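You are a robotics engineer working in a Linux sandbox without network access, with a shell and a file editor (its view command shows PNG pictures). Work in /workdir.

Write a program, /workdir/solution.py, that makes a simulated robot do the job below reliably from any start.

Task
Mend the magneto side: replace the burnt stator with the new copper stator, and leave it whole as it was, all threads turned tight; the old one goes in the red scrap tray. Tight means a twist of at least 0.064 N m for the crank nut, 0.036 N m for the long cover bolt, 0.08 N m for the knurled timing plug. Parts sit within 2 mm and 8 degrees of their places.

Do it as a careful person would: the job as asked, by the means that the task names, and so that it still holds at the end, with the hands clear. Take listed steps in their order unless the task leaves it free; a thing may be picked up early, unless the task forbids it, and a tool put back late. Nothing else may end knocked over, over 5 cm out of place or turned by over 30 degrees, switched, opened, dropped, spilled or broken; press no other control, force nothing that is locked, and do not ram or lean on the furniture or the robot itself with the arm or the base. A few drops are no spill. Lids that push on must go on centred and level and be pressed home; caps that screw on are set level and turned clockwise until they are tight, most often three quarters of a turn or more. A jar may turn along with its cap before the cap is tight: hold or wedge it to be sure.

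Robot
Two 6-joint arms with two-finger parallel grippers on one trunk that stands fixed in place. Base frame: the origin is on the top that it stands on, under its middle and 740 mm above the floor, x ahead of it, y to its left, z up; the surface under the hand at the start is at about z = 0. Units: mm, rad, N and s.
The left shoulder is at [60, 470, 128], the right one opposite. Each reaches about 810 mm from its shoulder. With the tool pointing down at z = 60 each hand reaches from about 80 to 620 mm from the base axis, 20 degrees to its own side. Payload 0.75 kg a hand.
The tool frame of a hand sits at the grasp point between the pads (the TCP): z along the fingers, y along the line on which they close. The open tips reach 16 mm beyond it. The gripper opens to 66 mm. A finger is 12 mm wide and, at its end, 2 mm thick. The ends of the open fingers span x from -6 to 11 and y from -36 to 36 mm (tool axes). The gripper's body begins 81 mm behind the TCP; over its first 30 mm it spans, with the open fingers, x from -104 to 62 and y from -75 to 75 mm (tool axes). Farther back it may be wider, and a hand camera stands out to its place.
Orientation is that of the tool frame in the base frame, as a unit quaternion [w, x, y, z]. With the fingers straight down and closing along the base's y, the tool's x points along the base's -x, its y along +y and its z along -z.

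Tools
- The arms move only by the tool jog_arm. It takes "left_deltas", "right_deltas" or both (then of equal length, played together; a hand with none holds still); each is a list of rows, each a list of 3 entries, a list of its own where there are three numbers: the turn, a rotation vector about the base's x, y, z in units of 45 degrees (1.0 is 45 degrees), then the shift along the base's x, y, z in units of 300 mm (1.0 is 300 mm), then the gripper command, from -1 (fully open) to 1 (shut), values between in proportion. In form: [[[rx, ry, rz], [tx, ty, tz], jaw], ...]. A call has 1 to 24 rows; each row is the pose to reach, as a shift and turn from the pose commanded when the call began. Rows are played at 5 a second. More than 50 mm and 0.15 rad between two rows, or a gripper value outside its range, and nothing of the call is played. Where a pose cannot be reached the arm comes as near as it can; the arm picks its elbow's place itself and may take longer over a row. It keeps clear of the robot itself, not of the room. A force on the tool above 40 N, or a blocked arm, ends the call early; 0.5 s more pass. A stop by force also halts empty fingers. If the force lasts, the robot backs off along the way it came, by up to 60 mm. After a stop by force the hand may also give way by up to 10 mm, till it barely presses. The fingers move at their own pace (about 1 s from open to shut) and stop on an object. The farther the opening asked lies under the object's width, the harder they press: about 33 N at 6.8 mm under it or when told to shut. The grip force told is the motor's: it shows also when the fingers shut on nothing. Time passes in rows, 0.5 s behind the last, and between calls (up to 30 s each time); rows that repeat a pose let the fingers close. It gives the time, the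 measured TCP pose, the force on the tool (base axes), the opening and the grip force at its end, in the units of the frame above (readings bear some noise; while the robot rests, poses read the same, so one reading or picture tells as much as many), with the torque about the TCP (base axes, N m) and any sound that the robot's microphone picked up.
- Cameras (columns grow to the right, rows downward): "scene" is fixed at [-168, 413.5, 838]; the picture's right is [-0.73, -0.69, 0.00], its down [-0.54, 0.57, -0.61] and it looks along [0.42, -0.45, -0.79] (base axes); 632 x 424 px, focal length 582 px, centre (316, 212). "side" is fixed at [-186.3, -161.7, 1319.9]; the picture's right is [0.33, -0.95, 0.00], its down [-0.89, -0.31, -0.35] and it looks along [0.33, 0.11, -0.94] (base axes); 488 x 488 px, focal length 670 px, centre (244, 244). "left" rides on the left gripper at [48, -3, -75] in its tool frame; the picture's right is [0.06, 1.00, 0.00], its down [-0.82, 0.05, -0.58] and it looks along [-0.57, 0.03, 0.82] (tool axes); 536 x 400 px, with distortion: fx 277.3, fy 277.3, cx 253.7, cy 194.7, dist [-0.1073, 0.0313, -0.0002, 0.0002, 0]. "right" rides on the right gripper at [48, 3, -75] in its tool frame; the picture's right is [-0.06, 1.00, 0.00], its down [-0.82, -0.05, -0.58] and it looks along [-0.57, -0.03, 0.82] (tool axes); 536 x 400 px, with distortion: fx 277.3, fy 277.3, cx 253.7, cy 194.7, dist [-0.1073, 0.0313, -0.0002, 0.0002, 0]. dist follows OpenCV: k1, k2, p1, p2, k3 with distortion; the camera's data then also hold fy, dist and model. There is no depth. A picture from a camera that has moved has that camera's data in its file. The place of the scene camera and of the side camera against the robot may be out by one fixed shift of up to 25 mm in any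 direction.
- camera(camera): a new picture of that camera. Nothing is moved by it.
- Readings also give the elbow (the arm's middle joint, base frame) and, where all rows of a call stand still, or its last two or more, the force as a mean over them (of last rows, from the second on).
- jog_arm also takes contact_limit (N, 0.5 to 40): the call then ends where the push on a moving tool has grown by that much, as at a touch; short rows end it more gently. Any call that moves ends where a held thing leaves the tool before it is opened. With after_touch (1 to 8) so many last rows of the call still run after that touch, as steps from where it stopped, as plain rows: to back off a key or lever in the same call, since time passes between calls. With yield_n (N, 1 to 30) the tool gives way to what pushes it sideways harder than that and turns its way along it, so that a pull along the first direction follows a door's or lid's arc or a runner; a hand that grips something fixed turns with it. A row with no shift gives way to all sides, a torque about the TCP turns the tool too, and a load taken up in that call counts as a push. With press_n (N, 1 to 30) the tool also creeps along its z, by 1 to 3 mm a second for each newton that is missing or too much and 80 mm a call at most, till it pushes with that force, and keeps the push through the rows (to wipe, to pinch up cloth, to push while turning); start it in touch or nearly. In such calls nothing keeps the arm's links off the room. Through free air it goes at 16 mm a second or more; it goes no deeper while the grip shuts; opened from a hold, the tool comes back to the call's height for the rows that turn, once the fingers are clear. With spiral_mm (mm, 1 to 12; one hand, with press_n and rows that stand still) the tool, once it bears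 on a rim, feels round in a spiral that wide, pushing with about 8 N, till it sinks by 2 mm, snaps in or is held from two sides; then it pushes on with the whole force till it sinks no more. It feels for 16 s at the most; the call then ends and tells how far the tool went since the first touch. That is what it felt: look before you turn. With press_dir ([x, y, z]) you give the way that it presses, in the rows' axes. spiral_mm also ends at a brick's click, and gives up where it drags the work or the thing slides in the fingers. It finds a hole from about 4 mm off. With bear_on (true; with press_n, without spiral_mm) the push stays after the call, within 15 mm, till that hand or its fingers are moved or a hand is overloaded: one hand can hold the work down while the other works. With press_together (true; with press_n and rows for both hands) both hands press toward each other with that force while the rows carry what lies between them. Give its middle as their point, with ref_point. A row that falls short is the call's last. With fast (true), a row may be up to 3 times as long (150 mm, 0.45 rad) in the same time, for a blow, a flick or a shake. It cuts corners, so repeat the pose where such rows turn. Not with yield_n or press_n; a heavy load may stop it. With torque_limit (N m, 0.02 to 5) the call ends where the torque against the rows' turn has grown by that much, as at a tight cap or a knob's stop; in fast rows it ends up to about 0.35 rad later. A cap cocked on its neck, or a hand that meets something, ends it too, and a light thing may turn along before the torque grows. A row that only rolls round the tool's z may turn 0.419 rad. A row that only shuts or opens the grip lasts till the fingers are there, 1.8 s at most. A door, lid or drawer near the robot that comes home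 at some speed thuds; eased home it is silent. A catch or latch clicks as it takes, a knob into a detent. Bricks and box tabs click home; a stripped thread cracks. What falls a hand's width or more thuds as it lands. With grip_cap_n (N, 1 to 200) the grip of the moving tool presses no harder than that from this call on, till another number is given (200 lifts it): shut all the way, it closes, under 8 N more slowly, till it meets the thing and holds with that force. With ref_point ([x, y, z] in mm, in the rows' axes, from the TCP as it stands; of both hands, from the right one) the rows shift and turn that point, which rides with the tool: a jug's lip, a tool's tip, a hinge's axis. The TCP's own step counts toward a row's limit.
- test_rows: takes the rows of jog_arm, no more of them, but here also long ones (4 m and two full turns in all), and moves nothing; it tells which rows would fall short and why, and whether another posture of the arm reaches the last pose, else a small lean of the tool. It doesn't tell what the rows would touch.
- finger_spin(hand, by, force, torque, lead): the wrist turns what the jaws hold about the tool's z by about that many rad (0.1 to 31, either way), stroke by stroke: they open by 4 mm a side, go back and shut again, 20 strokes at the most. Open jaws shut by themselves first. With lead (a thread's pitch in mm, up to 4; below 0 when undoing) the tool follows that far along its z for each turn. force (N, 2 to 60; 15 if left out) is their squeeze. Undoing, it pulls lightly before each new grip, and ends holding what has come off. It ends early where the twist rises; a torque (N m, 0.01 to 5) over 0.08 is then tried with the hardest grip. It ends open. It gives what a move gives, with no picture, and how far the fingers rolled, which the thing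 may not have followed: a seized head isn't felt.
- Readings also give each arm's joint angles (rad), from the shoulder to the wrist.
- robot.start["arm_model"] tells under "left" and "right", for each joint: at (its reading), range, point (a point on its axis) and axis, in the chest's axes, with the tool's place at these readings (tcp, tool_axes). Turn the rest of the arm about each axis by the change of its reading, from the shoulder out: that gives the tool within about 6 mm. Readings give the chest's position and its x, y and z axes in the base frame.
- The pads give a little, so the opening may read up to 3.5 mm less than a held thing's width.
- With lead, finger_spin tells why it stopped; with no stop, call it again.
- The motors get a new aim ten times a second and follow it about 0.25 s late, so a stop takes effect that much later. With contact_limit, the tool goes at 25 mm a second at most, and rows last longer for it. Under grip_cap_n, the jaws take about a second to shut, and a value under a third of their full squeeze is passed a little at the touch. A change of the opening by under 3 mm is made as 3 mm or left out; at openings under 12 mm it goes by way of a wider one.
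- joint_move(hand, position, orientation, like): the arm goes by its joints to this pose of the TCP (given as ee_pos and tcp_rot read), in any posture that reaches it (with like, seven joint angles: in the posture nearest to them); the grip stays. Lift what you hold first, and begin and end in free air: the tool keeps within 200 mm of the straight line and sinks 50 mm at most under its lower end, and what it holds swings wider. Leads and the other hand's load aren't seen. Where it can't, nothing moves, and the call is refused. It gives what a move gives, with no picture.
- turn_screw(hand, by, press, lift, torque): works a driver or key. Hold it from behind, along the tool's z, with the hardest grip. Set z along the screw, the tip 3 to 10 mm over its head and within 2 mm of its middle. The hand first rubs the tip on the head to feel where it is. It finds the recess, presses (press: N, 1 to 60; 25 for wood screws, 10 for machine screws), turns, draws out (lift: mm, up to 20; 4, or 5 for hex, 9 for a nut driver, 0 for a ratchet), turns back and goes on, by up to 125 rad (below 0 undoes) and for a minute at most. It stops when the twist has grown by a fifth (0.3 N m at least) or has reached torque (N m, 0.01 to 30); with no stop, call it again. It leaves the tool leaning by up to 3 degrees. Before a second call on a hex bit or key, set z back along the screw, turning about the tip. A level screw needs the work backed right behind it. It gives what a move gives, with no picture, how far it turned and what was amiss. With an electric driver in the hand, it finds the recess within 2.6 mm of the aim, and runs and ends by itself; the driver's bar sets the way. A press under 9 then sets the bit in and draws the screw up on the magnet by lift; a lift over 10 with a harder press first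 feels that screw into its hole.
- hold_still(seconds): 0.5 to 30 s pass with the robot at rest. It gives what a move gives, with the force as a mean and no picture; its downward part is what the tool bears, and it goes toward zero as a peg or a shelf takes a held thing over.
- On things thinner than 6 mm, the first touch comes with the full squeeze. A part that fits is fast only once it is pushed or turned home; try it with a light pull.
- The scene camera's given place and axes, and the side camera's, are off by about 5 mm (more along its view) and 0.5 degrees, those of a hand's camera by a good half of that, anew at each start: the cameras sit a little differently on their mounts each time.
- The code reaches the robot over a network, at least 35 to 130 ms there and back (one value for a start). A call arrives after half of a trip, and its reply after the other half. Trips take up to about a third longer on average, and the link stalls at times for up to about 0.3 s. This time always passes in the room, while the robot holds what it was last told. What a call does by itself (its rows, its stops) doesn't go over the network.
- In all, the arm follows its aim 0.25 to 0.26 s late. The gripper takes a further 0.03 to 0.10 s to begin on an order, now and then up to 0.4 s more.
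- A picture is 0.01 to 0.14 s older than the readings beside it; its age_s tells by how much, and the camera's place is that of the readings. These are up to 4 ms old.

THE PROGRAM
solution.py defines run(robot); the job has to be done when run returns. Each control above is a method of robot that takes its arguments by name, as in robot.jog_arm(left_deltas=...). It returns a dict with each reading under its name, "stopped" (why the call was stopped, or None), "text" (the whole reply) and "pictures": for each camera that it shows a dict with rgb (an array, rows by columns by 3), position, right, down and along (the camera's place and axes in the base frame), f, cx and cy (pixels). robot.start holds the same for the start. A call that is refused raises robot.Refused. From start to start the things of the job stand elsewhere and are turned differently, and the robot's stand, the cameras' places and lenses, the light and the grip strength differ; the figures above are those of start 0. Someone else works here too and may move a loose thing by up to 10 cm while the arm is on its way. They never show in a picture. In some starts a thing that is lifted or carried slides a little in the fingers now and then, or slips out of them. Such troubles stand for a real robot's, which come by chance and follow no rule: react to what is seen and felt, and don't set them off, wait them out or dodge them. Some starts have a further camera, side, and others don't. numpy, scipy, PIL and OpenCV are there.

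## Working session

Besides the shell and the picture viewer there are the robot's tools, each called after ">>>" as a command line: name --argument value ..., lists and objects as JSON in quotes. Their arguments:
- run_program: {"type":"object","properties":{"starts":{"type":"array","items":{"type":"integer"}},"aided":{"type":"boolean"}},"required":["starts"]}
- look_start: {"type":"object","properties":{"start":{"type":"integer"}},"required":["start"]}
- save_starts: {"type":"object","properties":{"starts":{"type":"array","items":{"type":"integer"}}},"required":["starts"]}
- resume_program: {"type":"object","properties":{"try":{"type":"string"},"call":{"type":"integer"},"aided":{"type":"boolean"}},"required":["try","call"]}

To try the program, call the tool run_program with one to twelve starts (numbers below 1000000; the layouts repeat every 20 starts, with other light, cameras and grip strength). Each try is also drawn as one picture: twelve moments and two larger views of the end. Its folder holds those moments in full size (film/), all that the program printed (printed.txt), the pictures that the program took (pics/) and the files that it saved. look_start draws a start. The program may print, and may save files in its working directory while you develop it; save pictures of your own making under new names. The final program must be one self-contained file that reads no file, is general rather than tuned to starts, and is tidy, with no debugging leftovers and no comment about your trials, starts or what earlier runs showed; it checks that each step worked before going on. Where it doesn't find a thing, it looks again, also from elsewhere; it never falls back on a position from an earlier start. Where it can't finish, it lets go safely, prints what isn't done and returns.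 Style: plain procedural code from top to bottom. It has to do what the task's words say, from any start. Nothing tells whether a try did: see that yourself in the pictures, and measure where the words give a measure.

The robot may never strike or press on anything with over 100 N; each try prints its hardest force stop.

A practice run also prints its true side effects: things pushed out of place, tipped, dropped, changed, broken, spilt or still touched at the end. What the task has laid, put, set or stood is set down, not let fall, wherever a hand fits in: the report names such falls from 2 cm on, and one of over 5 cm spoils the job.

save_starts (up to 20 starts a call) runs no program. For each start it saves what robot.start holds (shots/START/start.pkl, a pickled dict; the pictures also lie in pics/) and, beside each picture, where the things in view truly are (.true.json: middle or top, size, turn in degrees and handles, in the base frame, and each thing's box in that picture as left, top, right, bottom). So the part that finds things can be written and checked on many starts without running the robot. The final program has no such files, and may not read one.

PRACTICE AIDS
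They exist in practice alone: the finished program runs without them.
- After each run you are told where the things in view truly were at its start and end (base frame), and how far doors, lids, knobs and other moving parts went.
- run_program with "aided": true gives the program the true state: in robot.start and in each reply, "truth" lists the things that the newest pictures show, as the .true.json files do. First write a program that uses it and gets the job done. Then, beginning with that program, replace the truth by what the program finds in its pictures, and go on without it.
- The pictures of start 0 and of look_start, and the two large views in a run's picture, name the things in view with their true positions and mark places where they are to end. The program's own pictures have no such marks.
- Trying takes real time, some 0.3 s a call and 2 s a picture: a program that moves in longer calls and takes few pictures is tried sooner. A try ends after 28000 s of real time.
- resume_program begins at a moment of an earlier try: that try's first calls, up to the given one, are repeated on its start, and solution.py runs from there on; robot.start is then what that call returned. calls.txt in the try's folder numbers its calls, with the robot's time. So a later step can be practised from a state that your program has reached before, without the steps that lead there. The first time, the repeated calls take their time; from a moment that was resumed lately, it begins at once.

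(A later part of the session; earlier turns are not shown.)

>>> run_program --starts '[2040,2041,2042,2043,2044,2045,2046,2047,2048,2049]'

```text
start 2040: the program ran to its end; ended at 1489 s after 873 calls; force stops 0; side effects: none; picture: runs/083_start2040/film.png
truly, at the start (base frame, mm): small sprocket middle [270.0, -72.0, 69.0], turned -90.0 degrees; domed magneto cover middle [244.0, 69.0, 94.0], turned -90.0 degrees; neutral switch middle [200.0, -65.0, 64.0], turned -90.0 degrees; copper stator middle [178.0, -263.0, 8.0], turned -18.0 degrees; sprocket collar middle [270.0, -72.0, 81.0], turned -90.0 degrees; long cover bolt middle [316.0, 23.0, 88.0], turned -90.0 degrees; long cover bolt middle [242.0, 140.0, 88.0], turned -90.0 degrees; long cover bolt middle [177.0, 18.0, 88.0], turned -90.0 degrees; knurled timing plug middle [245.0, 60.0, 130.0], turned -90.0 degrees; mag scrap top [314.0, 249.0, 4.0], turned -108.0 degrees; red scrap tray middle [314.0, 249.0, 11.0], turned -108.0 degrees; leaflet middle [530.0, -85.0, 133.0], turned -80.0 degrees
truly, at the end (base frame, mm): small sprocket middle [270.0, -72.0, 69.0], turned -90.0 degrees; domed magneto cover middle [243.0, 69.0, 94.0], turned -90.0 degrees; neutral switch middle [200.0, -65.0, 64.0], turned -90.0 degrees; copper stator middle [245.0, 60.0, 66.0], turned -90.0 degrees; sprocket collar middle [270.0, -72.0, 81.0], turned -90.0 degrees; long cover bolt middle [316.0, 23.0, 88.0], turned 98.0 degrees; long cover bolt middle [242.0, 140.0, 88.0], turned 84.0 degrees; long cover bolt middle [177.0, 18.0, 88.0], turned 31.0 degrees; knurled timing plug middle [244.0, 61.0, 130.0], turned -90.0 degrees; burnt stator middle [314.0, 242.0, 12.0], turned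 -91.0 degrees; mag scrap top [314.0, 249.0, 4.0], turned -108.0 degrees; red scrap tray middle [314.0, 249.0, 11.0], turned -108.0 degrees
The stator is replaced and the engine is whole again.

start 2041: the program ran to its end; ended at 1487 s after 893 calls; force stops 0; side effects: none; picture: runs/083_start2041/film.png
truly, at the start (base frame, mm): small sprocket middle [270.0, -72.0, 69.0], turned -90.0 degrees; domed magneto cover middle [244.0, 69.0, 94.0], turned -90.0 degrees; neutral switch middle [200.0, -65.0, 64.0], turned -90.0 degrees; copper stator middle [101.0, -218.0, 8.0], turned -178.0 degrees; sprocket collar middle [270.0, -72.0, 81.0], turned -90.0 degrees; long cover bolt middle [316.0, 22.0, 88.0], turned -90.0 degrees; long cover bolt middle [242.0, 140.0, 88.0], turned -90.0 degrees; long cover bolt middle [177.0, 18.0, 88.0], turned -90.0 degrees; knurled timing plug middle [245.0, 60.0, 130.0], turned -90.0 degrees; mag scrap top [315.0, 306.0, 4.0], turned -82.0 degrees; red scrap tray middle [315.0, 306.0, 11.0], turned -82.0 degrees; leaflet middle [475.0, -77.0, 133.0], turned -83.0 degrees
truly, at the end (base frame, mm): small sprocket middle [270.0, -72.0, 69.0], turned -90.0 degrees; domed magneto cover middle [243.0, 69.0, 94.0], turned -90.0 degrees; neutral switch middle [200.0, -65.0, 64.0], turned -90.0 degrees; copper stator middle [245.0, 60.0, 66.0], turned -91.0 degrees; sprocket collar middle [270.0, -72.0, 81.0], turned -90.0 degrees; long cover bolt middle [316.0, 22.0, 88.0], turned 87.0 degrees; long cover bolt middle [242.0, 140.0, 88.0], turned 88.0 degrees; long cover bolt middle [177.0, 18.0, 88.0], turned -53.0 degrees; knurled timing plug middle [244.0, 60.0, 130.0], turned -90.0 degrees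; burnt stator middle [319.0, 306.0, 12.0], turned -91.0 degrees; mag scrap top [315.0, 306.0, 4.0], turned -82.0 degrees; red scrap tray middle [315.0, 306.0, 11.0], turned -82.0 degrees
The stator is replaced and the engine is whole again.

start 2042: the program ran to its end; ended at 1521 s after 912 calls; force stops 0; side effects: none; picture: runs/083_start2042/film.png
truly, at the start (base frame, mm): small sprocket middle [220.0, -122.0, 69.0], turned -90.0 degrees; domed magneto cover middle [194.0, 19.0, 94.0], turned -90.0 degrees; neutral switch middle [150.0, -115.0, 64.0], turned -90.0 degrees; copper stator middle [107.0, -226.0, 8.0], turned 70.0 degrees; sprocket collar middle [220.0, -122.0, 81.0], turned -90.0 degrees; long cover bolt middle [266.0, -28.0, 88.0], turned -90.0 degrees; long cover bolt middle [192.0, 90.0, 88.0], turned -90.0 degrees; long cover bolt middle [127.0, -32.0, 88.0], turned -90.0 degrees; knurled timing plug middle [195.0, 10.0, 130.0], turned -90.0 degrees; mag scrap top [226.0, 229.0, 4.0], turned -86.0 degrees; leaflet middle [446.0, -118.0, 133.0], turned -87.0 degrees; red scrap tray middle [226.0, 229.0, 11.0], turned -86.0 degrees
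truly, at the end (base frame, mm): small sprocket middle [220.0, -122.0, 69.0], turned -90.0 degrees; domed magneto cover middle [195.0, 19.0, 94.0], turned -90.0 degrees; neutral switch middle [150.0, -115.0, 64.0], turned -90.0 degrees; copper stator middle [195.0, 10.0, 66.0], turned -90.0 degrees; sprocket collar middle [220.0, -122.0, 81.0], turned -90.0 degrees; long cover bolt middle [266.0, -28.0, 88.0], turned 62.0 degrees; long cover bolt middle [192.0, 90.0, 88.0], turned 70.0 degrees; long cover bolt middle [127.0, -32.0, 88.0], turned -116.0 degrees; knurled timing plug middle [196.0, 11.0, 130.0], turned -90.0 degrees; burnt stator middle [228.0, 227.0, 12.0], turned -90.0 degrees; mag scrap top [226.0, 228.0, 4.0], turned -86.0 degrees; red scrap tray middle [226.0, 228.0, 11.0], turned -86.0 degrees; leaflet middle [446.0, -118.0, 133.0], turned -87.0 degrees
The stator is replaced and the engine is whole again.

start 2043: the program ran to its end; ended at 1539 s after 933 calls; force stops 0; side effects: none; picture: runs/083_start2043/film.png
truly, at the start (base frame, mm): small sprocket middle [270.0, -172.0, 69.0], turned -90.0 degrees; domed magneto cover middle [244.0, -31.0, 94.0], turned -90.0 degrees; neutral switch middle [200.0, -165.0, 64.0], turned -90.0 degrees; copper stator middle [112.0, -219.0, 8.0], turned -3.0 degrees; sprocket collar middle [270.0, -172.0, 81.0], turned -90.0 degrees; long cover bolt middle [316.0, -77.0, 88.0], turned -90.0 degrees; long cover bolt middle [242.0, 40.0, 88.0], turned -90.0 degrees; long cover bolt middle [177.0, -82.0, 88.0], turned -90.0 degrees; knurled timing plug middle [245.0, -40.0, 130.0], turned -90.0 degrees; mag scrap top [278.0, 171.0, 4.0], turned -60.0 degrees; leaflet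 middle [545.0, -41.0, 133.0], turned -84.0 degrees; red scrap tray middle [278.0, 171.0, 11.0], turned -60.0 degrees
truly, at the end (base frame, mm): small sprocket middle [270.0, -172.0, 69.0], turned -90.0 degrees; domed magneto cover middle [244.0, -32.0, 94.0], turned -90.0 degrees; neutral switch middle [200.0, -165.0, 64.0], turned -90.0 degrees; copper stator middle [245.0, -40.0, 66.0], turned -90.0 degrees; sprocket collar middle [270.0, -172.0, 81.0], turned -90.0 degrees; long cover bolt middle [316.0, -77.0, 88.0], turned 82.0 degrees; long cover bolt middle [242.0, 40.0, 88.0], turned 80.0 degrees; long cover bolt middle [177.0, -82.0, 88.0], turned 104.0 degrees; knurled timing plug middle [244.0, -40.0, 130.0], turned -90.0 degrees; burnt stator middle [278.0, 172.0, 12.0], turned -89.0 degrees; mag scrap top [278.0, 171.0, 4.0], turned -60.0 degrees; red scrap tray middle [278.0, 171.0, 11.0], turned -60.0 degrees
The stator is replaced and the engine is whole again.

start 2044: the program ran to its end; ended at 1587 s after 925 calls; force stops 0; side effects: none; picture: runs/083_start2044/film.png
truly, at the start (base frame, mm): small sprocket middle [220.0, -72.0, 69.0], turned -90.0 degrees; domed magneto cover middle [194.0, 69.0, 94.0], turned -90.0 degrees; neutral switch middle [150.0, -65.0, 64.0], turned -90.0 degrees; copper stator middle [178.0, -201.0, 8.0], turned 177.0 degrees; sprocket collar middle [220.0, -72.0, 81.0], turned -90.0 degrees; long cover bolt middle [266.0, 23.0, 88.0], turned -90.0 degrees; long cover bolt middle [192.0, 140.0, 88.0], turned -90.0 degrees; long cover bolt middle [127.0, 18.0, 88.0], turned -90.0 degrees; knurled timing plug middle [195.0, 60.0, 130.0], turned -90.0 degrees; mag scrap top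 [188.0, 295.0, 4.0], turned -95.0 degrees; red scrap tray middle [188.0, 295.0, 11.0], turned -95.0 degrees; leaflet middle [489.0, 123.0, 133.0], turned -86.0 degrees
truly, at the end (base frame, mm): small sprocket middle [220.0, -72.0, 69.0], turned -90.0 degrees; domed magneto cover middle [194.0, 68.0, 94.0], turned -90.0 degrees; neutral switch middle [150.0, -65.0, 64.0], turned -90.0 degrees; copper stator middle [195.0, 60.0, 66.0], turned -90.0 degrees; sprocket collar middle [220.0, -72.0, 81.0], turned -90.0 degrees; long cover bolt middle [266.0, 23.0, 88.0], turned 118.0 degrees; long cover bolt middle [192.0, 140.0, 88.0], turned 81.0 degrees; long cover bolt middle [127.0, 18.0, 88.0], turned -53.0 degrees; knurled timing plug middle [195.0, 60.0, 130.0], turned -90.0 degrees; burnt stator middle [190.0, 293.0, 12.0], turned -90.0 degrees; mag scrap top [188.0, 295.0, 4.0], turned -95.0 degrees; red scrap tray middle [188.0, 295.0, 11.0], turned -95.0 degrees
The stator is replaced and the engine is whole again.

start 2045: the program ran to its end; ended at 1492 s after 880 calls; force stops 1, the hardest at 40 N; side effects: none; picture: runs/083_start2045/film.png
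truly, at the start (base frame, mm): small sprocket middle [270.0, -72.0, 69.0], turned -90.0 degrees; domed magneto cover middle [244.0, 69.0, 94.0], turned -90.0 degrees; neutral switch middle [200.0, -65.0, 64.0], turned -90.0 degrees; copper stator middle [102.0, -146.0, 8.0], turned 169.0 degrees; sprocket collar middle [270.0, -72.0, 81.0], turned -90.0 degrees; long cover bolt middle [316.0, 22.0, 88.0], turned -90.0 degrees; long cover bolt middle [242.0, 140.0, 88.0], turned -90.0 degrees; long cover bolt middle [177.0, 18.0, 88.0], turned -90.0 degrees; knurled timing plug middle [245.0, 60.0, 130.0], turned -90.0 degrees; mag scrap top [214.0, 325.0, 4.0], turned -75.0 degrees; leaflet middle [459.0, 62.0, 133.0], turned -93.0 degrees; red scrap tray middle [214.0, 325.0, 11.0], turned -75.0 degrees
truly, at the end (base frame, mm): small sprocket middle [270.0, -72.0, 69.0], turned -90.0 degrees; domed magneto cover middle [243.0, 69.0, 94.0], turned -90.0 degrees; neutral switch middle [200.0, -65.0, 64.0], turned -90.0 degrees; copper stator middle [245.0, 60.0, 66.0], turned -90.0 degrees; sprocket collar middle [270.0, -72.0, 81.0], turned -90.0 degrees; long cover bolt middle [316.0, 22.0, 88.0], turned 81.0 degrees; long cover bolt middle [242.0, 140.0, 88.0], turned 88.0 degrees; long cover bolt middle [177.0, 18.0, 88.0], turned 75.0 degrees; knurled timing plug middle [244.0, 60.0, 130.0], turned -90.0 degrees; burnt stator middle [214.0, 327.0, 12.0], turned -89.0 degrees; mag scrap top [214.0, 325.0, 4.0], turned -75.0 degrees; red scrap tray middle [214.0, 325.0, 11.0], turned -75.0 degrees
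The stator is replaced and the engine is whole again.

start 2046: the program ran to its end; ended at 1617 s after 998 calls; force stops 0; side effects: none; picture: runs/083_start2046/film.png
truly, at the start (base frame, mm): small sprocket middle [270.0, -172.0, 69.0], turned -90.0 degrees; domed magneto cover middle [244.0, -31.0, 94.0], turned -90.0 degrees; neutral switch middle [200.0, -165.0, 64.0], turned -90.0 degrees; copper stator middle [34.0, -192.0, 8.0], turned -62.0 degrees; sprocket collar middle [270.0, -172.0, 81.0], turned -90.0 degrees; long cover bolt middle [316.0, -77.0, 88.0], turned -90.0 degrees; long cover bolt middle [242.0, 40.0, 88.0], turned -90.0 degrees; long cover bolt middle [177.0, -82.0, 88.0], turned -90.0 degrees; knurled timing plug middle [245.0, -40.0, 130.0], turned -90.0 degrees; mag scrap top [177.0, 214.0, 4.0], turned -87.0 degrees; leaflet middle [492.0, -195.0, 133.0], turned -93.0 degrees; red scrap tray middle [177.0, 214.0, 11.0], turned -87.0 degrees
truly, at the end (base frame, mm): small sprocket middle [270.0, -172.0, 69.0], turned -90.0 degrees; domed magneto cover middle [245.0, -32.0, 94.0], turned -90.0 degrees; neutral switch middle [200.0, -165.0, 64.0], turned -90.0 degrees; copper stator middle [245.0, -40.0, 66.0], turned -90.0 degrees; sprocket collar middle [270.0, -172.0, 81.0], turned -90.0 degrees; long cover bolt middle [316.0, -77.0, 88.0], turned 77.0 degrees; long cover bolt middle [242.0, 40.0, 88.0], turned 79.0 degrees; long cover bolt middle [177.0, -82.0, 88.0], turned 96.0 degrees; knurled timing plug middle [246.0, -40.0, 130.0], turned -90.0 degrees; burnt stator middle [176.0, 214.0, 12.0], turned -89.0 degrees; mag scrap top [177.0, 214.0, 4.0], turned -87.0 degrees; leaflet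 middle [492.0, -195.0, 133.0], turned -93.0 degrees; red scrap tray middle [177.0, 214.0, 11.0], turned -87.0 degrees
The stator is replaced and the engine is whole again.

start 2047: the program ran to its end; ended at 1639 s after 954 calls; force stops 0; side effects: none; picture: runs/083_start2047/film.png
truly, at the start (base frame, mm): small sprocket middle [220.0, -172.0, 69.0], turned -90.0 degrees; domed magneto cover middle [194.0, -31.0, 94.0], turned -90.0 degrees; neutral switch middle [150.0, -165.0, 64.0], turned -90.0 degrees; copper stator middle [25.0, -202.0, 8.0], turned -13.0 degrees; sprocket collar middle [220.0, -172.0, 81.0], turned -90.0 degrees; long cover bolt middle [266.0, -78.0, 88.0], turned -90.0 degrees; long cover bolt middle [192.0, 40.0, 88.0], turned -90.0 degrees; long cover bolt middle [127.0, -82.0, 88.0], turned -90.0 degrees; knurled timing plug middle [195.0, -40.0, 130.0], turned -90.0 degrees; mag scrap top [225.0, 133.0, 4.0], turned -171.0 degrees; leaflet middle [494.0, -103.0, 133.0], turned -91.0 degrees; red scrap tray middle [225.0, 133.0, 11.0], turned -171.0 degrees
truly, at the end (base frame, mm): small sprocket middle [220.0, -172.0, 69.0], turned -90.0 degrees; domed magneto cover middle [194.0, -32.0, 94.0], turned -90.0 degrees; neutral switch middle [150.0, -165.0, 64.0], turned -90.0 degrees; copper stator middle [195.0, -40.0, 66.0], turned -90.0 degrees; sprocket collar middle [220.0, -172.0, 81.0], turned -90.0 degrees; long cover bolt middle [266.0, -78.0, 88.0], turned 74.0 degrees; long cover bolt middle [192.0, 40.0, 88.0], turned 43.0 degrees; long cover bolt middle [127.0, -82.0, 88.0], turned -123.0 degrees; knurled timing plug middle [195.0, -40.0, 130.0], turned -90.0 degrees; burnt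 stator middle [224.0, 134.0, 12.0], turned -91.0 degrees; mag scrap top [225.0, 133.0, 4.0], turned -171.0 degrees
The stator is replaced and the engine is whole again.

start 2048: the program ran to its end; ended at 1646 s after 1018 calls; force stops 0; side effects: none; picture: runs/083_start2048/film.png
truly, at the start (base frame, mm): small sprocket middle [270.0, -72.0, 69.0], turned -90.0 degrees; domed magneto cover middle [244.0, 69.0, 94.0], turned -90.0 degrees; neutral switch middle [200.0, -65.0, 64.0], turned -90.0 degrees; copper stator middle [159.0, -247.0, 8.0], turned 62.0 degrees; sprocket collar middle [270.0, -72.0, 81.0], turned -90.0 degrees; long cover bolt middle [316.0, 23.0, 88.0], turned -90.0 degrees; long cover bolt middle [242.0, 140.0, 88.0], turned -90.0 degrees; long cover bolt middle [177.0, 18.0, 88.0], turned -90.0 degrees; knurled timing plug middle [245.0, 60.0, 130.0], turned -90.0 degrees; mag scrap top [311.0, 272.0, 4.0], turned -89.0 degrees; red scrap tray middle [311.0, 272.0, 11.0], turned -89.0 degrees; leaflet middle [498.0, 0.0, 133.0], turned -90.0 degrees
truly, at the end (base frame, mm): small sprocket middle [270.0, -72.0, 69.0], turned -90.0 degrees; domed magneto cover middle [244.0, 69.0, 94.0], turned -90.0 degrees; neutral switch middle [200.0, -65.0, 64.0], turned -90.0 degrees; copper stator middle [245.0, 60.0, 66.0], turned -90.0 degrees; sprocket collar middle [270.0, -72.0, 81.0], turned -90.0 degrees; long cover bolt middle [316.0, 23.0, 88.0], turned 31.0 degrees; long cover bolt middle [242.0, 140.0, 88.0], turned 39.0 degrees; long cover bolt middle [177.0, 18.0, 88.0], turned 78.0 degrees; knurled timing plug middle [245.0, 60.0, 130.0], turned -90.0 degrees; burnt stator middle [315.0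, 270.0, 12.0], turned -90.0 degrees; mag scrap top [311.0, 272.0, 4.0], turned -89.0 degrees; red scrap tray middle [311.0, 272.0, 11.0], turned -89.0 degrees
The stator is replaced and the engine is whole again.

start 2049: the program ran to its end; ended at 1594 s after 953 calls; force stops 0; side effects: none; picture: runs/083_start2049/film.png
truly, at the start (base frame, mm): small sprocket middle [220.0, -72.0, 69.0], turned -90.0 degrees; domed magneto cover middle [194.0, 69.0, 94.0], turned -90.0 degrees; neutral switch middle [150.0, -65.0, 64.0], turned -90.0 degrees; copper stator middle [34.0, -246.0, 8.0], turned -89.0 degrees; sprocket collar middle [220.0, -72.0, 81.0], turned -90.0 degrees; long cover bolt middle [266.0, 22.0, 88.0], turned -90.0 degrees; long cover bolt middle [192.0, 140.0, 88.0], turned -90.0 degrees; long cover bolt middle [127.0, 18.0, 88.0], turned -90.0 degrees; knurled timing plug middle [195.0, 60.0, 130.0], turned -90.0 degrees; mag scrap top [151.0, 307.0, 4.0], turned -79.0 degrees; leaflet middle [463.0, 25.0, 133.0], turned -83.0 degrees; red scrap tray middle [151.0, 307.0, 11.0], turned -79.0 degrees
truly, at the end (base frame, mm): small sprocket middle [220.0, -72.0, 69.0], turned -90.0 degrees; domed magneto cover middle [194.0, 69.0, 94.0], turned -90.0 degrees; neutral switch middle [150.0, -65.0, 64.0], turned -90.0 degrees; copper stator middle [195.0, 60.0, 66.0], turned -90.0 degrees; sprocket collar middle [220.0, -72.0, 81.0], turned -90.0 degrees; long cover bolt middle [266.0, 22.0, 88.0], turned 86.0 degrees; long cover bolt middle [192.0, 140.0, 88.0], turned 70.0 degrees; long cover bolt middle [127.0, 18.0, 88.0], turned 5.0 degrees; knurled timing plug middle [194.0, 60.0, 130.0], turned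 -90.0 degrees; burnt stator middle [153.0, 302.0, 12.0], turned -91.0 degrees; mag scrap top [151.0, 307.0, 4.0], turned -79.0 degrees; red scrap tray middle [151.0, 307.0, 11.0], turned -79.0 degrees
The stator is replaced and the engine is whole again.
```

```bash
cd /workdir && for d in runs/083_start20*; do echo "== $d"; cat $d/printed.txt | head -8; done; ls runs/083_start2045 runs/083_start2045/film; grep -n -i "force\|stop" runs/083_start2045/calls.txt | grep -v "finger_spin" | head -10
```

```text
== runs/083_start2040
The stator is replaced and the engine is whole again.
== runs/083_start2041
The stator is replaced and the engine is whole again.
== runs/083_start2042
The stator is replaced and the engine is whole again.
== runs/083_start2043
The stator is replaced and the engine is whole again.
== runs/083_start2044
The stator is replaced and the engine is whole again.
== runs/083_start2045
The stator is replaced and the engine is whole again.
== runs/083_start2046
The stator is replaced and the engine is whole again.
== runs/083_start2047
The stator is replaced and the engine is whole again.
== runs/083_start2048
The stator is replaced and the engine is whole again.
== runs/083_start2049
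The stator is replaced and the engine is whole again.
runs/083_start2045:
calls.txt
film
film.png
pics
printed.txt
solution.py

runs/083_start2045/film:
00_0s.png
01_54s.png
02_88s.png
03_154s.png
04_248s.png
05_348s.png
06_543s.png
07_709s.png
08_873s.png
09_1075s.png
10_1258s.png
11_1492s.png
```

View /workdir/runs/083_start2045/film.png

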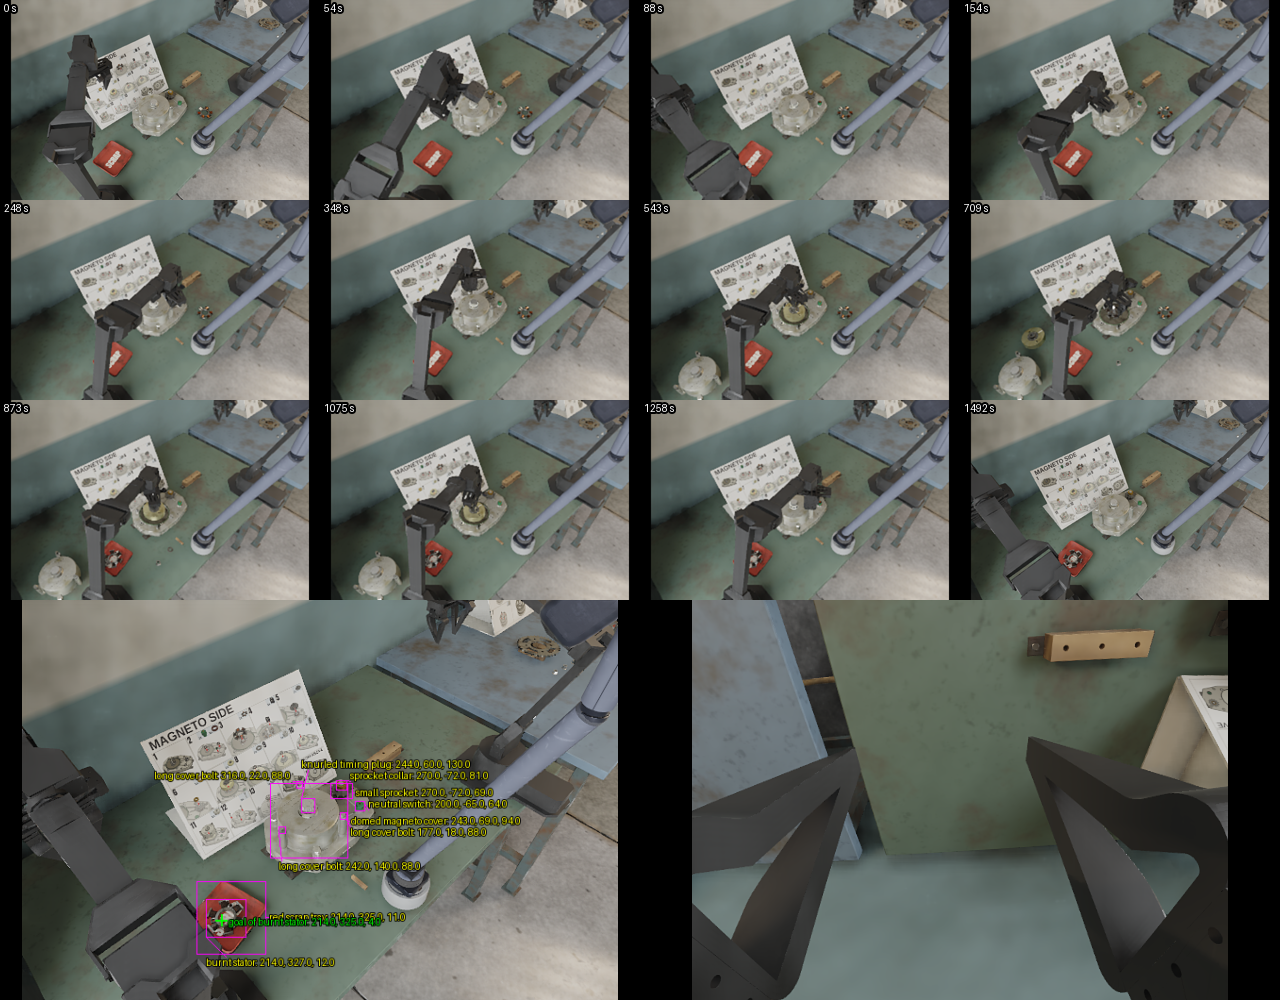

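```bash
cd /workdir && python - <<'E'
import cv2,glob,numpy as np
ims=[]
for d in sorted(glob.glob('runs/083_start20*')):
    f=sorted(glob.glob(d+'/film/11_*'))[0]
    im=cv2.imread(f); im=cv2.resize(im,(474,318),interpolation=cv2.INTER_AREA)
    cv2.putText(im,d[-4:],(5,20),0,0.7,(0,255,255),2); ims.append(im)
while len(ims)%3: ims.append(np.zeros_like(ims[0]))
cv2.imwrite('/tmp/w/ends083.png',np.vstack([np.hstack(ims[i:i+3]) for i in range(0,len(ims),3)]))
E
```

```text
(no output)
```

View /tmp/w/ends083.png

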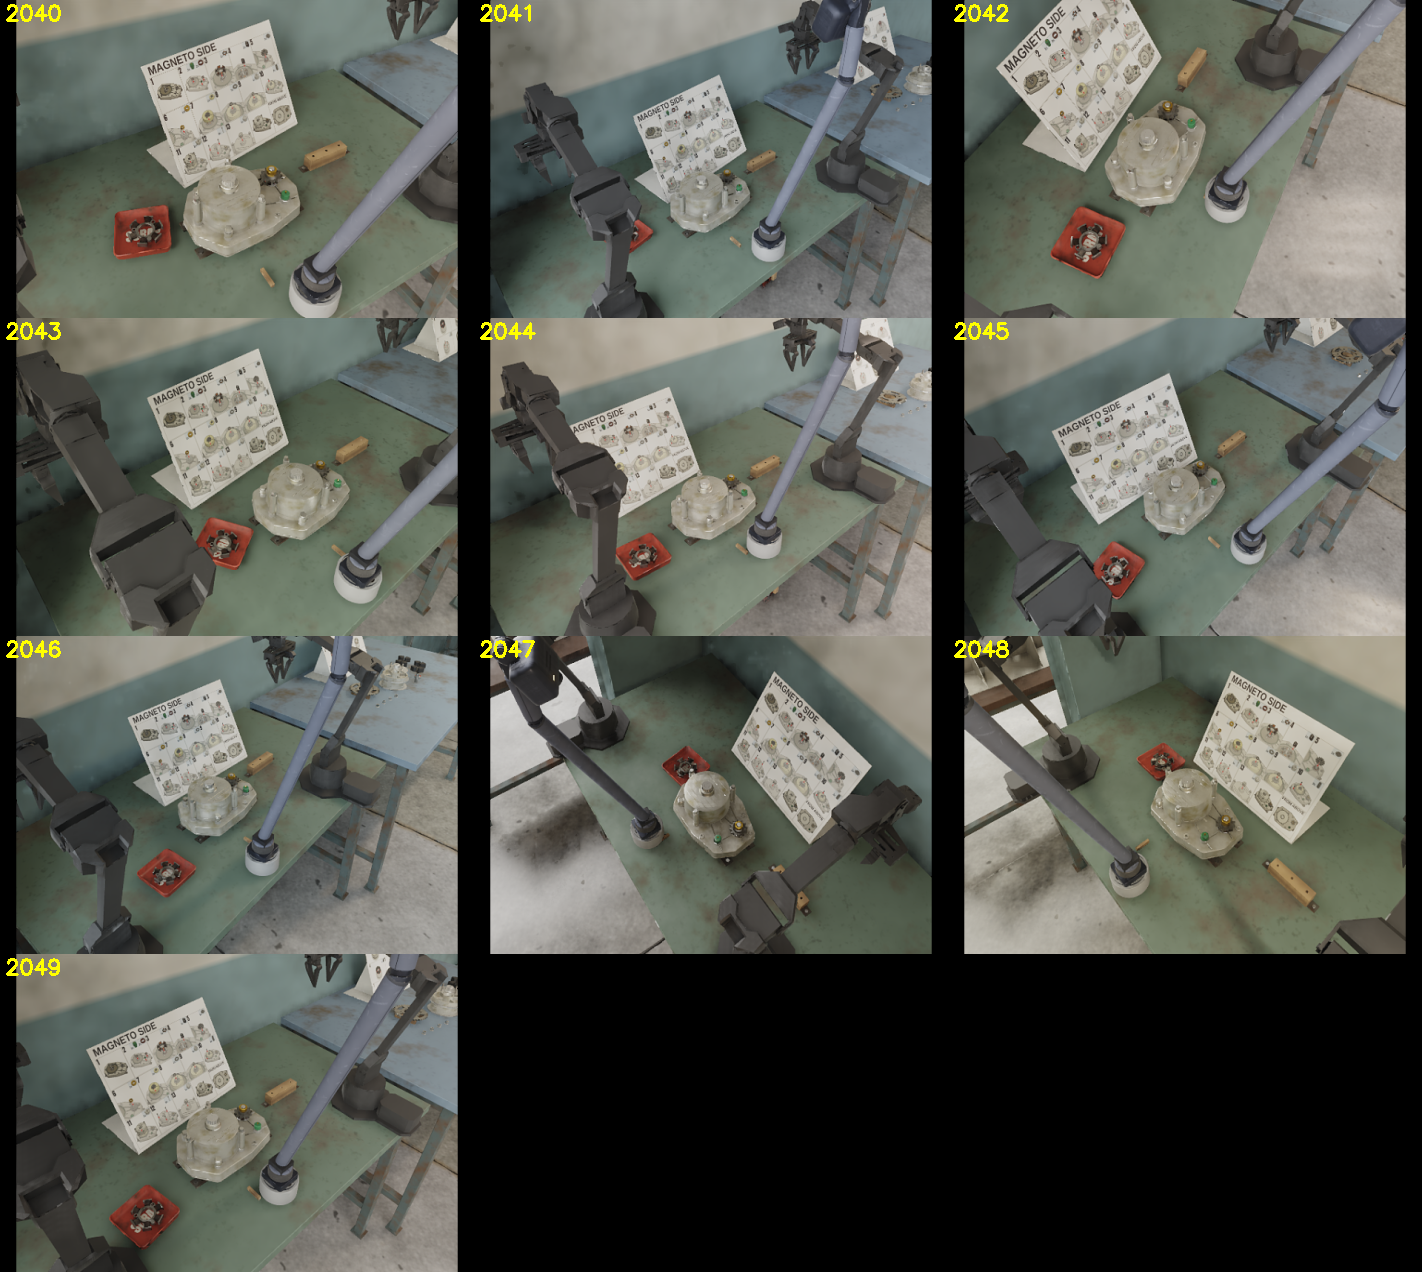

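```bash
cd /workdir && sed -n 1,420p solution.py
```

```text
"""Replace the burnt stator on the magneto side of the engine.

Each arm is first calibrated against the engine with its hand camera. Then the bolts, cover, nut,
washer and flywheel come off and are parked on free bench, the stators are swapped, and all goes
back in reverse order, with the twist of every thread measured.

Places are in the engine's frame: the origin is on the crank axis at the height of the bench, z is
up and the sprocket lies toward -y. Lengths are in mm; angles are in rad unless said otherwise.
"""
from itertools import permutations, product
from types import SimpleNamespace as Record

import cv2
import numpy as np

UP = np.array([0.0, 0.0, 1.0])
FLAT = np.array([1.0, 1.0, 0.0])
DOWN = np.diag([-1.0, 1.0, -1.0])
DEG = np.pi / 180

world = Record()


class Stuck(Exception):
    """The job cannot be carried on."""


class Lost(Exception):
    """A part is no longer where it was thought to be, and has to be picked up anew."""


# ---------------------------------------------------------------- geometry

def turn(vector):
    """The rotation matrix of a rotation vector."""
    return cv2.Rodrigues(np.array(vector, float))[0]


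def quaternion(R):
    """The unit quaternion [w, x, y, z] of a rotation matrix."""
    skew = [R[2, 1] - R[1, 2], R[0, 2] - R[2, 0], R[1, 0] - R[0, 1]]
    table = np.empty((4, 4))
    table[0, 0] = 1 + np.trace(R)
    table[0, 1:] = table[1:, 0] = skew
    table[1:, 1:] = R + R.T + (1 - np.trace(R)) * np.eye(3)
    row = table[np.argmax(np.diag(table))]
    return row / np.linalg.norm(row) * (1 if row[0] >= 0 else -1)


def turn_vector(R):
    """The rotation vector of a rotation matrix."""
    w, *axis = quaternion(R)
    size = np.linalg.norm(axis)
    return np.array(axis) * 2 * np.arctan2(size, w) / max(size, 1e-12)


def from_quaternion(wxyz):
    size = np.linalg.norm(wxyz[1:])
    return turn(np.array(wxyz[1:]) * 2 * np.arctan2(size, wxyz[0]) / max(size, 1e-12))


def nearest_rotation(matrix):
    u, _, vt = np.linalg.svd(matrix)
    return u @ vt


def spin(angle):
    return turn(angle * UP)


def tilted_like(R, other):
    """These axes, tilted a little so that their z lies along that of the others."""
    return turn(np.cross(R[:, 2], other[:, 2])) @ R


def heading(vector):
    return np.arctan2(vector[1], vector[0])


def wrap(angle, period=2 * np.pi):
    return (angle + period / 2) % period - period / 2


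def polar(radius, degrees, z=0.0):
    return np.array([radius * np.cos(degrees * DEG), radius * np.sin(degrees * DEG), z])


def span(vector):
    """The level length of a vector."""
    return np.hypot(vector[0], vector[1])


def ramp(value, low, high):
    return np.clip((value - low) / (high - low), 0, 1)


# ---------------------------------------------------------------- arm model

JOINTS = [0, 1, 3, 4, 5, 6]
ROLL_END = 2.7
POLE_RADIUS = 24
# Calibration: joint offsets, camera shift, camera turn, give under gravity, shift of the arm.
OFFSETS, LENS_SHIFT, LENS_TURN, GIVE, SHIFT = (slice(a, b) for a, b in ((0, 6), (6, 9), (9, 12), (12, 15), (15, 18)))
CALIBRATION_SPREAD = np.array([.02, .015, .015, .05, .05, .05] + [3] * 3 + [.005] * 3 + [.015] * 3 + [30, 30, 3])


def make_arm(start, name):
    """All that is kept about one arm, beginning with its nominal model in the base frame."""
    model, picture = start['arm_model'][name], start['pictures'][name]
    chest, middle = nearest_rotation(np.array(start['chest axes']).T), np.array(start['chest position'])
    axes = np.array(model['axis'])[JOINTS] @ chest.T
    tool = from_quaternion(start[name + '_tcp_rot'])
    lens_R, lens_t = camera_place(picture)
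    return Record(name=name, side=1 if name == 'left' else -1, zero=np.array(model['at'])[JOINTS],
                  points=np.array(model['point'])[JOINTS] @ chest.T + middle,
                  axes=axes / np.linalg.norm(axes, axis=1)[:, None],
                  tcp=chest @ model['tcp'] + middle, tool=chest @ nearest_rotation(np.array(model['tool_axes']).T),
                  lens_R=tool.T @ lens_R, lens_t=(lens_t - start[name + '_ee_pos']) @ tool,
                  calibration=np.zeros(18), expected=np.zeros(18), spread=CALIBRATION_SPREAD.copy(), views=[],
                  jaw=-1.0, load=0.0, held=None, parked=False)


def forward(arm, q):
    """The nominal TCP, tool axes and Jacobian in the base frame."""
    R, t, axes, points = np.eye(3), np.zeros(3), [], []
    for axis, point, angle in zip(arm.axes, arm.points, q - arm.zero):
        axes.append(R @ axis)
        points.append(R @ point + t)
        R = R @ turn(axis * angle)
        t = points[-1] - R @ point
    p, axes = R @ arm.tcp + t, np.array(axes)
    return p, R @ arm.tool, np.vstack([np.cross(axes, p - np.array(points)).T, axes.T])


def weight_levers(arm, q):
    """How strongly the hand's weight turns each joint; about 1 at the shoulder of a stretched arm."""
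    _, R, J = forward(arm, q)
    return (J[2] + np.cross(J[3:].T, -130 * R[:, 2])[:, 2]) / 500


def joint_errors(arm, q, calibration):
    at_shoulder, at_elbow, at_wrist = calibration[GIVE]
    return calibration[OFFSETS] + weight_levers(arm, q) * [0, at_shoulder, at_elbow, at_wrist, at_wrist, 0]


def pose(arm, q=None, calibration=None):
    """Where the tool truly is at these readings."""
    q = arm.q if q is None else q
    calibration = arm.calibration if calibration is None else calibration
    p, R, _ = forward(arm, q + joint_errors(arm, q, calibration))
    return (p - world.origin) @ world.axes - calibration[SHIFT], world.axes.T @ R


def lens_pose(arm, q, calibration):
    p, R = pose(arm, q, calibration)
    return R @ turn(calibration[LENS_TURN]) @ arm.lens_R, p + R @ (arm.lens_t + calibration[LENS_SHIFT])


def readings_for(arm, p, R, near=None):
    """The joint readings at which the tool truly has this pose."""
    p, R = world.axes @ (p + arm.calibration[SHIFT]) + world.origin, world.axes @ R
    q = (arm.q if near is None else near) + arm.calibration[OFFSETS]
    scale = np.array([1 / 300] * 3 + [1] * 3)
    for _ in range(60):
        at, axes, J = forward(arm, q)
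        miss, J = np.r_[p - at, turn_vector(R @ axes.T)] * scale, J * scale[:, None]
        if np.abs(miss).max() < 1e-6:
            break
        step = np.linalg.solve(J.T @ J + 1e-6 * np.eye(6), J.T @ miss)
        q = q + step * min(1, 0.3 / np.abs(step).max())
    else:
        raise Stuck(f'the {arm.name} arm cannot reach a place that it needs')
    q = q - joint_errors(arm, q - arm.calibration[OFFSETS], arm.calibration)
    return np.r_[q[:5], wrap(q[5])]


def shoulder(arm):
    return ((arm.points[0] - world.origin) @ world.axes - arm.calibration[SHIFT]) * FLAT


def pole():
    """The foot of the trunk's pole."""
    shifts = [arm.calibration[SHIFT] for arm in world.arms if arm.views] or [np.zeros(3)]
    return (-world.origin @ world.axes - np.mean(shifts, 0)) * FLAT


def reach(arm, p):
    return span(p - shoulder(arm))


def nearest_arm(p):
    return min(world.arms, key=lambda arm: reach(arm, p))


def upright(arm, p, angle=0.0):
    """Tool axes that point straight down at p with the last joint at about this angle."""
    return spin(heading(p - shoulder(arm)) + arm.side * (angle - arm.calibration[5])) @ DOWN


def stretch(arm, p, R):
    """The distance from the shoulder to the wrist, which is about 604 mm with the elbow straight."""
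    return np.linalg.norm(p - 196 * R[:, 2] - shoulder(arm) - 128 * UP)


def body_corners(p, R):
    """The outermost points of the gripper's rails, camera and rear box."""
    rows = ((-104, 22), (-70, 22), (-32, 76), (32, 76), (64, 20))
    return np.array([[x, y, -110] for x, half in rows for y in (-half, 0, half)]) @ R.T + p


def finger_corners(p, R, opening):
    """Points on the outer edges of the fingers, which widen toward their roots."""
    return np.array([[x, way * (opening / 2 + 2 + 0.435 * up), 16 - up] for way in (-1, 1)
                     for up in (0, 10, 25, 42, 60, 80) for x in (-2 - 0.35 * up, 8 + 0.2 * up)]) @ R.T + p


def clears_pole(p, R):
    return span((body_corners(p, R) - pole()).T).min() > POLE_RADIUS + 14


# ---------------------------------------------------------------- arm control

def call(control, **arguments):
    """Use a control of the robot and take in the readings that it gives."""
    reply = getattr(world.robot, control)(**arguments)
    if 'left_ee_pos' in reply:
        take_readings(reply)
    world.snapped |= 'snap' in reply['text']
    return reply


def take_readings(reply):
    """The joint angles read coarsely, so the finer tool pose is used to refine them."""
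    trust = np.array([12.0] * 3 + [1000.0] * 3)
    for arm in world.arms:
        q = np.array(reply[arm.name + '_joint angles'])[JOINTS]
        p, R, J = forward(arm, q)
        read = from_quaternion(reply[arm.name + '_tcp_rot'])
        miss, J = np.r_[reply[arm.name + '_ee_pos'] - p, turn_vector(read @ R.T)] * trust, J * trust[:, None]
        arm.q = q + np.linalg.solve(J.T @ J + 2500 ** 2 * np.eye(6), J.T @ miss)
        arm.width = reply[arm.name + '_grip_width']


def play(arm, q):
    """How far a command must lead each joint to move it down and up, and how far the joint sags."""
    levers = weight_levers(arm, q)
    out = -levers[1]
    sag = np.array([0, 15 * out, 8, 0, 0, 0]) / 1000 - levers * arm.load / 300 * [0, 1, 1, 1, 1, 0]
    return np.array([2, 18 * out, 8, 0, 1, 0]) / 1000, np.array([2, 11 * out, 7, 0, 1, 0]) / 1000, sag


def swing(arm, q):
    """Go to these readings by the joints. This also makes the commanded pose known again."""
    aim = q - play(arm, q)[2]
    p, R, _ = forward(arm, aim)
    call('joint_move', hand=arm.name, position=p.tolist(), orientation=quaternion(R).tolist(),
         like=np.insert(aim, 2, 0).tolist())
    arm.aim, arm.parked = aim, False


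def jog(arm, steps, end, **options):
    """Play (turn, shift) steps that end at the joint command `end`. After a stop, relax in place."""
    rows = [[(w / (np.pi / 4)).tolist(), (shift / 300).tolist(), arm.jaw] for w, shift in steps]
    reply = call('jog_arm', **{arm.name + '_deltas': rows}, **options)
    arm.aim, arm.parked = end, False
    if 'out of reach' in reply['text']:
        reply = {**reply, 'stopped': 'out of reach'}
    if reply['stopped']:
        arm.aim = arm.q
        try:
            swing(arm, arm.q)
        except world.robot.Refused:
            pass
    if arm.held and arm.width < arm.held.widths[0] - 1.5:
        raise Lost(f'the {arm.held.name} left the fingers')
    return reply


def send(arm, aims, **options):
    """Command the joints through these aims, in rows of an allowed length."""
    path, last = [], arm.aim
    for aim in aims:
        (p0, R0, _), (p1, R1, _) = forward(arm, last), forward(arm, aim)
        count = int(max(np.linalg.norm(p1 - p0) / 46, np.linalg.norm(turn_vector(R1 @ R0.T)) / 0.14)) + 1
        path += [last + (aim - last) * (i + 1) / count for i in range(count)]
        last = aim
    for first in range(0, len(path), 20):
        p0, R0, _ = forward(arm, arm.aim)
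        part = path[first:first + 20]
        steps = [(turn_vector(R @ R0.T), p - p0) for p, R, _ in (forward(arm, aim) for aim in part)]
        reply = jog(arm, steps, part[-1], **options)
        if reply['stopped']:
            break
    return reply


def glide(arm, p, R, step=35.0):
    """Move straight to a pose, but round the pole. The commands lead each joint by its friction."""
    p0, R0 = pose(arm)
    tilt, rolled = np.cross(R0[:, 2], R[:, 2]), readings_for(arm, p, R)[5] - arm.q[5]
    tilt /= np.sinc(np.arccos(min(R0[:, 2] @ R[:, 2], 1)) / np.pi)
    count = int(max(np.linalg.norm(p - p0), 300 * np.linalg.norm(tilt), 300 * abs(rolled)) / step) + 1
    at = q = arm.q
    lead, aims = arm.aim - at + play(arm, at)[2], []
    for share in np.arange(1, count + 1) / count:
        point = p0 + (p - p0) * share
        for swerve in range(0, 60, 10):
            q = readings_for(arm, point + polar(swerve, heading(point - pole()) / DEG), turn(tilt * share) @ R0, q)
            q[5] = arm.q[5] + rolled * share
            if share == 1 or span(p - p0) < 50 or clears_pole(*pose(arm, q)):
                break
        down, up, sag = play(arm, q)
        moves = np.abs(q - at) > 0.001
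        lead = np.where(moves, np.where(q > at, up, -down), lead / 2)
        at = np.where(moves, q, at)
        aims.append(at + lead - sag)
    return send(arm, aims + [aims[-1], at + lead / 2 - sag])


def settle(arm, p, R, within=0.7, height_within=1.0):
    """Close in on a pose, as far as may be by the free-running wrist. False if it is worth another go.

    What counts is the place of the TCP or, if a part is held, of the middle of its underside.
    """
    more, last, bias, to_tip = np.zeros(6), np.zeros(6), np.zeros(6), np.eye(6)
    if arm.held:
        to_tip[:3, 3:] = np.cross(np.eye(3), -world.axes @ R @ arm.held.grip.R.T @ arm.held.grip.p).T
    for _ in range(12):
        q, (p0, R0) = arm.q, pose(arm)
        miss = to_tip @ np.r_[world.axes @ (p - p0), world.axes @ turn_vector(R @ R0.T)]
        if span(miss) < within and abs(miss[2]) < height_within and np.linalg.norm(miss[3:]) < 0.75 * DEG:
            return True
        wanted, J = readings_for(arm, p, R) - q, to_tip @ forward(arm, q)[2]
        moves = (np.arange(6) == 0) & (np.abs(wanted) > 0.0015)
        weights = np.array([1, 1, 0, 70, 70, 70])
        rest = miss - J @ (wanted * moves)
        trim = np.linalg.lstsq(J[:, 3:] * weights[:, None], rest * weights, rcond=None)[0]
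        rest = rest - J[:, 3:] @ trim
        if abs(rest[2]) > 0.9 * height_within or np.linalg.norm(rest[3:]) > 0.5 * DEG:
            moves[1:3], trim = np.abs(wanted[1:3]) > 0.001, wanted[3:]
        down, up, sag = play(arm, q)
        more = np.where(moves & (wanted * last > 0), more + 0.002 * (np.abs(wanted) > 0.6 * np.abs(last)), 0)
        last = wanted * moves
        friction = np.maximum(np.where(wanted > 0, up, down) - [.0005, .003, .003, 0, 0, 0], 0)
        lead = np.sign(last) * (friction + more * [0.5, 1, 1, 0, 0, 0])
        goal = q + 0.6 * last + np.r_[0, 0, 0, trim]
        if send(arm, [goal - sag + bias + lead] * 2 + [goal - sag + bias + 0.4 * lead] * 2)['stopped']:
            return True
        bias[3:] = np.clip(bias[3:] + 0.25 * np.clip(goal - arm.q, -0.008, 0.008)[3:], -0.006, 0.006)
    return span(miss) < 1.5 * within


def go(arm, p, R, **tolerances):
    """Move to a pose and close in on it. False if something is in the way."""
    for _ in range(2):
        if glide(arm, p, R)['stopped'] or settle(arm, p, R, **tolerances):
            break
    return np.linalg.norm(p - pose(arm)[0]) < 5


def rise(arm, by):
    p, R = pose(arm)
    return glide(arm, p + by * UP, R, 20)


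def lower(arm, p, R, depth):
    """Step down until something bears the tool, at most this far below p. Gives the height above p."""
    rates = np.linalg.solve(forward(arm, arm.q)[2], np.r_[UP, 0, 0, 0])
    step = np.clip(0.01 / np.abs(rates[1:3]).max(), 2, 4)
    for z in np.arange(pose(arm)[0][2] - step, p[2] - depth - step, -step):
        reply = glide(arm, p * FLAT + z * UP, R)
        if reply['stopped'] or pose(arm)[0][2] > z + step * (0.5 if reply[arm.name + '_force'][2] > 12 else 1):
            break
    return pose(arm)[0][2] - p[2]


def press(arm, q, newtons):
    """Lean on the joints from these readings, so that the tool pushes down with about this force."""
    aim = q - play(arm, q)[2] - forward(arm, q)[2][2] * newtons / 150e3
    return send(arm, [arm.aim + (aim - arm.aim) * share for share in (0.3, 0.6, 1, 1, 1)])


def roll(arm, angle, pace=0.4, **options):
    """Turn only the last joint, to this angle."""
    change = angle - arm.aim[5]
    count = int(abs(change) / pace) + 1
    axis, start = forward(arm, arm.aim)[2][3:, 5], arm.aim
    for first in range(0, count, 24):
        rows = range(1, min(24, count - first) + 1)
        steps = [(axis * change * row / count, np.zeros(3)) for row in rows]
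        reply = jog(arm, steps, np.r_[start[:5], start[5] + change * (first + rows[-1]) / count], **options)
        if reply['stopped']:
            break
    return reply


def jaws(arm, width, **options):
    """Open the fingers to this width; 0 shuts them."""
    arm.jaw = float(np.clip(1 - width / 33, -1, 1))
    return jog(arm, [(np.zeros(3), np.zeros(3))], arm.aim, **options)


# ---------------------------------------------------------------- pictures

# Edges are sought in three channels: brightness, red against green, yellow against blue.
CHANNELS = np.array([[0.35, 0.5, 0.15], [1.6, -1.6, 0], [0.5, 0.5, -1]], np.float32)
ANY, BRIGHT, DARK = (0, 0, 0), (1, 0, 0), (-1, 0, 0)
BENCH, METAL, COPPER, RED, GREEN, YELLOW, EDGES = range(7)
ROBOT_GREY, GAMMA_OFFSET = np.array([1.04, 1, 0.92], np.float32), 14


def camera_place(picture):
    axes = np.array([picture['right'], picture['down'], picture['along']]).T
    return nearest_rotation(axes), np.array(picture['position'], float)


def balanced(picture, camera):
    """A picture without its camera's colour cast, which shows in its darkest fifth: the grey of the robot itself."""
    raw = np.array(picture['rgb'], np.float32)
    if camera not in world.gains:
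```

```bash
cd /workdir && cat src/55_threads.py | grep -v "^ *note(\|: note("
```

```text
# ---------------------------------------------------------------- threads

# For each kind: the TCP's height when it is tight, the pitch and the length of the thread, the opening
# to come with, the widths that the fingers may then show, their squeeze in N and the twist to reach in N m.
BOLT = Record(name='cover bolt', z=135, pitch=1.0, length=6.5, opening=20, widths=(8, 12), squeeze=22, twist=0.14)
NUT = Record(name='crank nut', z=116.8, pitch=1.25, length=7.2, opening=32, widths=(15, 19.5), squeeze=30, twist=0.19)
PLUG = Record(name='timing plug', z=145, pitch=0.0, length=0.0, opening=44, widths=(26, 31.5), squeeze=200, twist=0.2)
WRIST_STIFFNESS = 10.0
# Fingers that show a smaller opening hold nothing. They may stand beside a head, so they rise before they open.
EMPTY = 3


def stroke_ends(arm, p):
    """The angles of the last joint at the clockwise and anticlockwise end of a stroke that clears the pole."""
    ends = []
    for way in (-arm.side, arm.side):
        angles = way * np.linspace(0, ROLL_END, 28)
        ends.append(angles[np.cumprod([clears_pole(p, upright(arm, p, angle)) for angle in angles]).sum() - 1])
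    return ends


def come_over(arm, p):
    """Come above a head with open fingers and check the calibration there."""
    jaws(arm, 66)
    travel(arm, p + 45 * UP, leaning(arm, p + 45 * UP, upright(arm, p)))
    sight_engine(arm)


def take_head(arm, kind, p, angle, squeeze):
    """Roll back to the start of a stroke and shut the middle of the pads on a head."""
    R = upright(arm, p, angle)
    for _ in range(4):
        if arm.width < EMPTY:
            rise(arm, 25)
        jaws(arm, kind.opening)
        roll(arm, angle)
        at = p - 2 * R[:, 0]
        if pose(arm)[0][2] > p[2] + 15:
            go(arm, at + 14 * UP, R, within=1.5, height_within=2.5)
            glide(arm, at, R)
        settle(arm, at, R, 1.0, 1.3)
        jaws(arm, 0, grip_cap_n=squeeze)
        if kind.widths[0] < arm.width < kind.widths[1]:
            return
        p = p + (1 if arm.width > kind.widths[0] else -1) * UP
        leave_head(arm, kind)
        come_over(arm, p)
    raise Lost(f'the fingers do not find the {kind.name}')


def leave_head(arm, kind):
    if arm.width > EMPTY:
        jaws(arm, kind.opening)
    rise(arm, 35)
    roll(arm, 0)


def unscrew(arm, kind, middle, undone=0.0):
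    """Undo a thread, out by so much already, until a light pull shows that it is free. Ends holding the head."""
    low = middle + kind.z * UP
    tight_end, loose_end = stroke_ends(arm, low)
    come_over(arm, low)
    for _ in range(24):
        take_head(arm, kind, low + min(undone, kind.length) * UP, tight_end, 200)
        roll(arm, loose_end)
        if arm.width < kind.widths[0]:
            continue
        undone += kind.pitch * abs(arm.q[5] - tight_end) / (2 * np.pi)
        if undone > kind.length + 0.5 * kind.pitch:
            z = pose(arm)[0][2]
            rise(arm, 8)
            if pose(arm)[0][2] > z + 4.5 and kind.widths[0] < arm.width:
                return
            swing(arm, arm.q)
    raise Stuck(f'the {kind.name} does not come free')


def wring(arm, kind):
    """Turn on in small steps until the wrist's lag shows the wanted twist. Whether it got there."""
    for _ in range(10):
        roll(arm, arm.aim[5] - arm.side * 0.01)
        twist = arm.side * (arm.q[5] - arm.aim[5]) * WRIST_STIFFNESS
        if not kind.widths[0] < arm.width < kind.widths[1]:
            break
        if twist > kind.twist:
            roll(arm, arm.q[5])
            return True
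    return False


def tighten(arm, kind, middle):
    """Do a thread up stroke by stroke until it has run in and takes the wanted twist."""
    low = middle + kind.z * UP
    tight_end, loose_end = stroke_ends(arm, low)
    left = kind.length
    for _ in range(20):
        take_head(arm, kind, low + max(left, 0) * UP, loose_end if kind.length else 0, kind.squeeze)
        begun = arm.q[5]
        stopped = not kind.length or roll(arm, tight_end, 0.4 if left > 1.7 else 0.15, torque_limit=0.08)['stopped']
        left -= kind.pitch * abs(arm.q[5] - begun) / (2 * np.pi)
        if stopped and arm.width > kind.widths[0] and wring(arm, kind):
            leave_head(arm, kind)
            if left > 2:
                raise Stuck(f'the {kind.name} jams before it has run in')
            return
    raise Stuck(f'the {kind.name} does not get tight')
```

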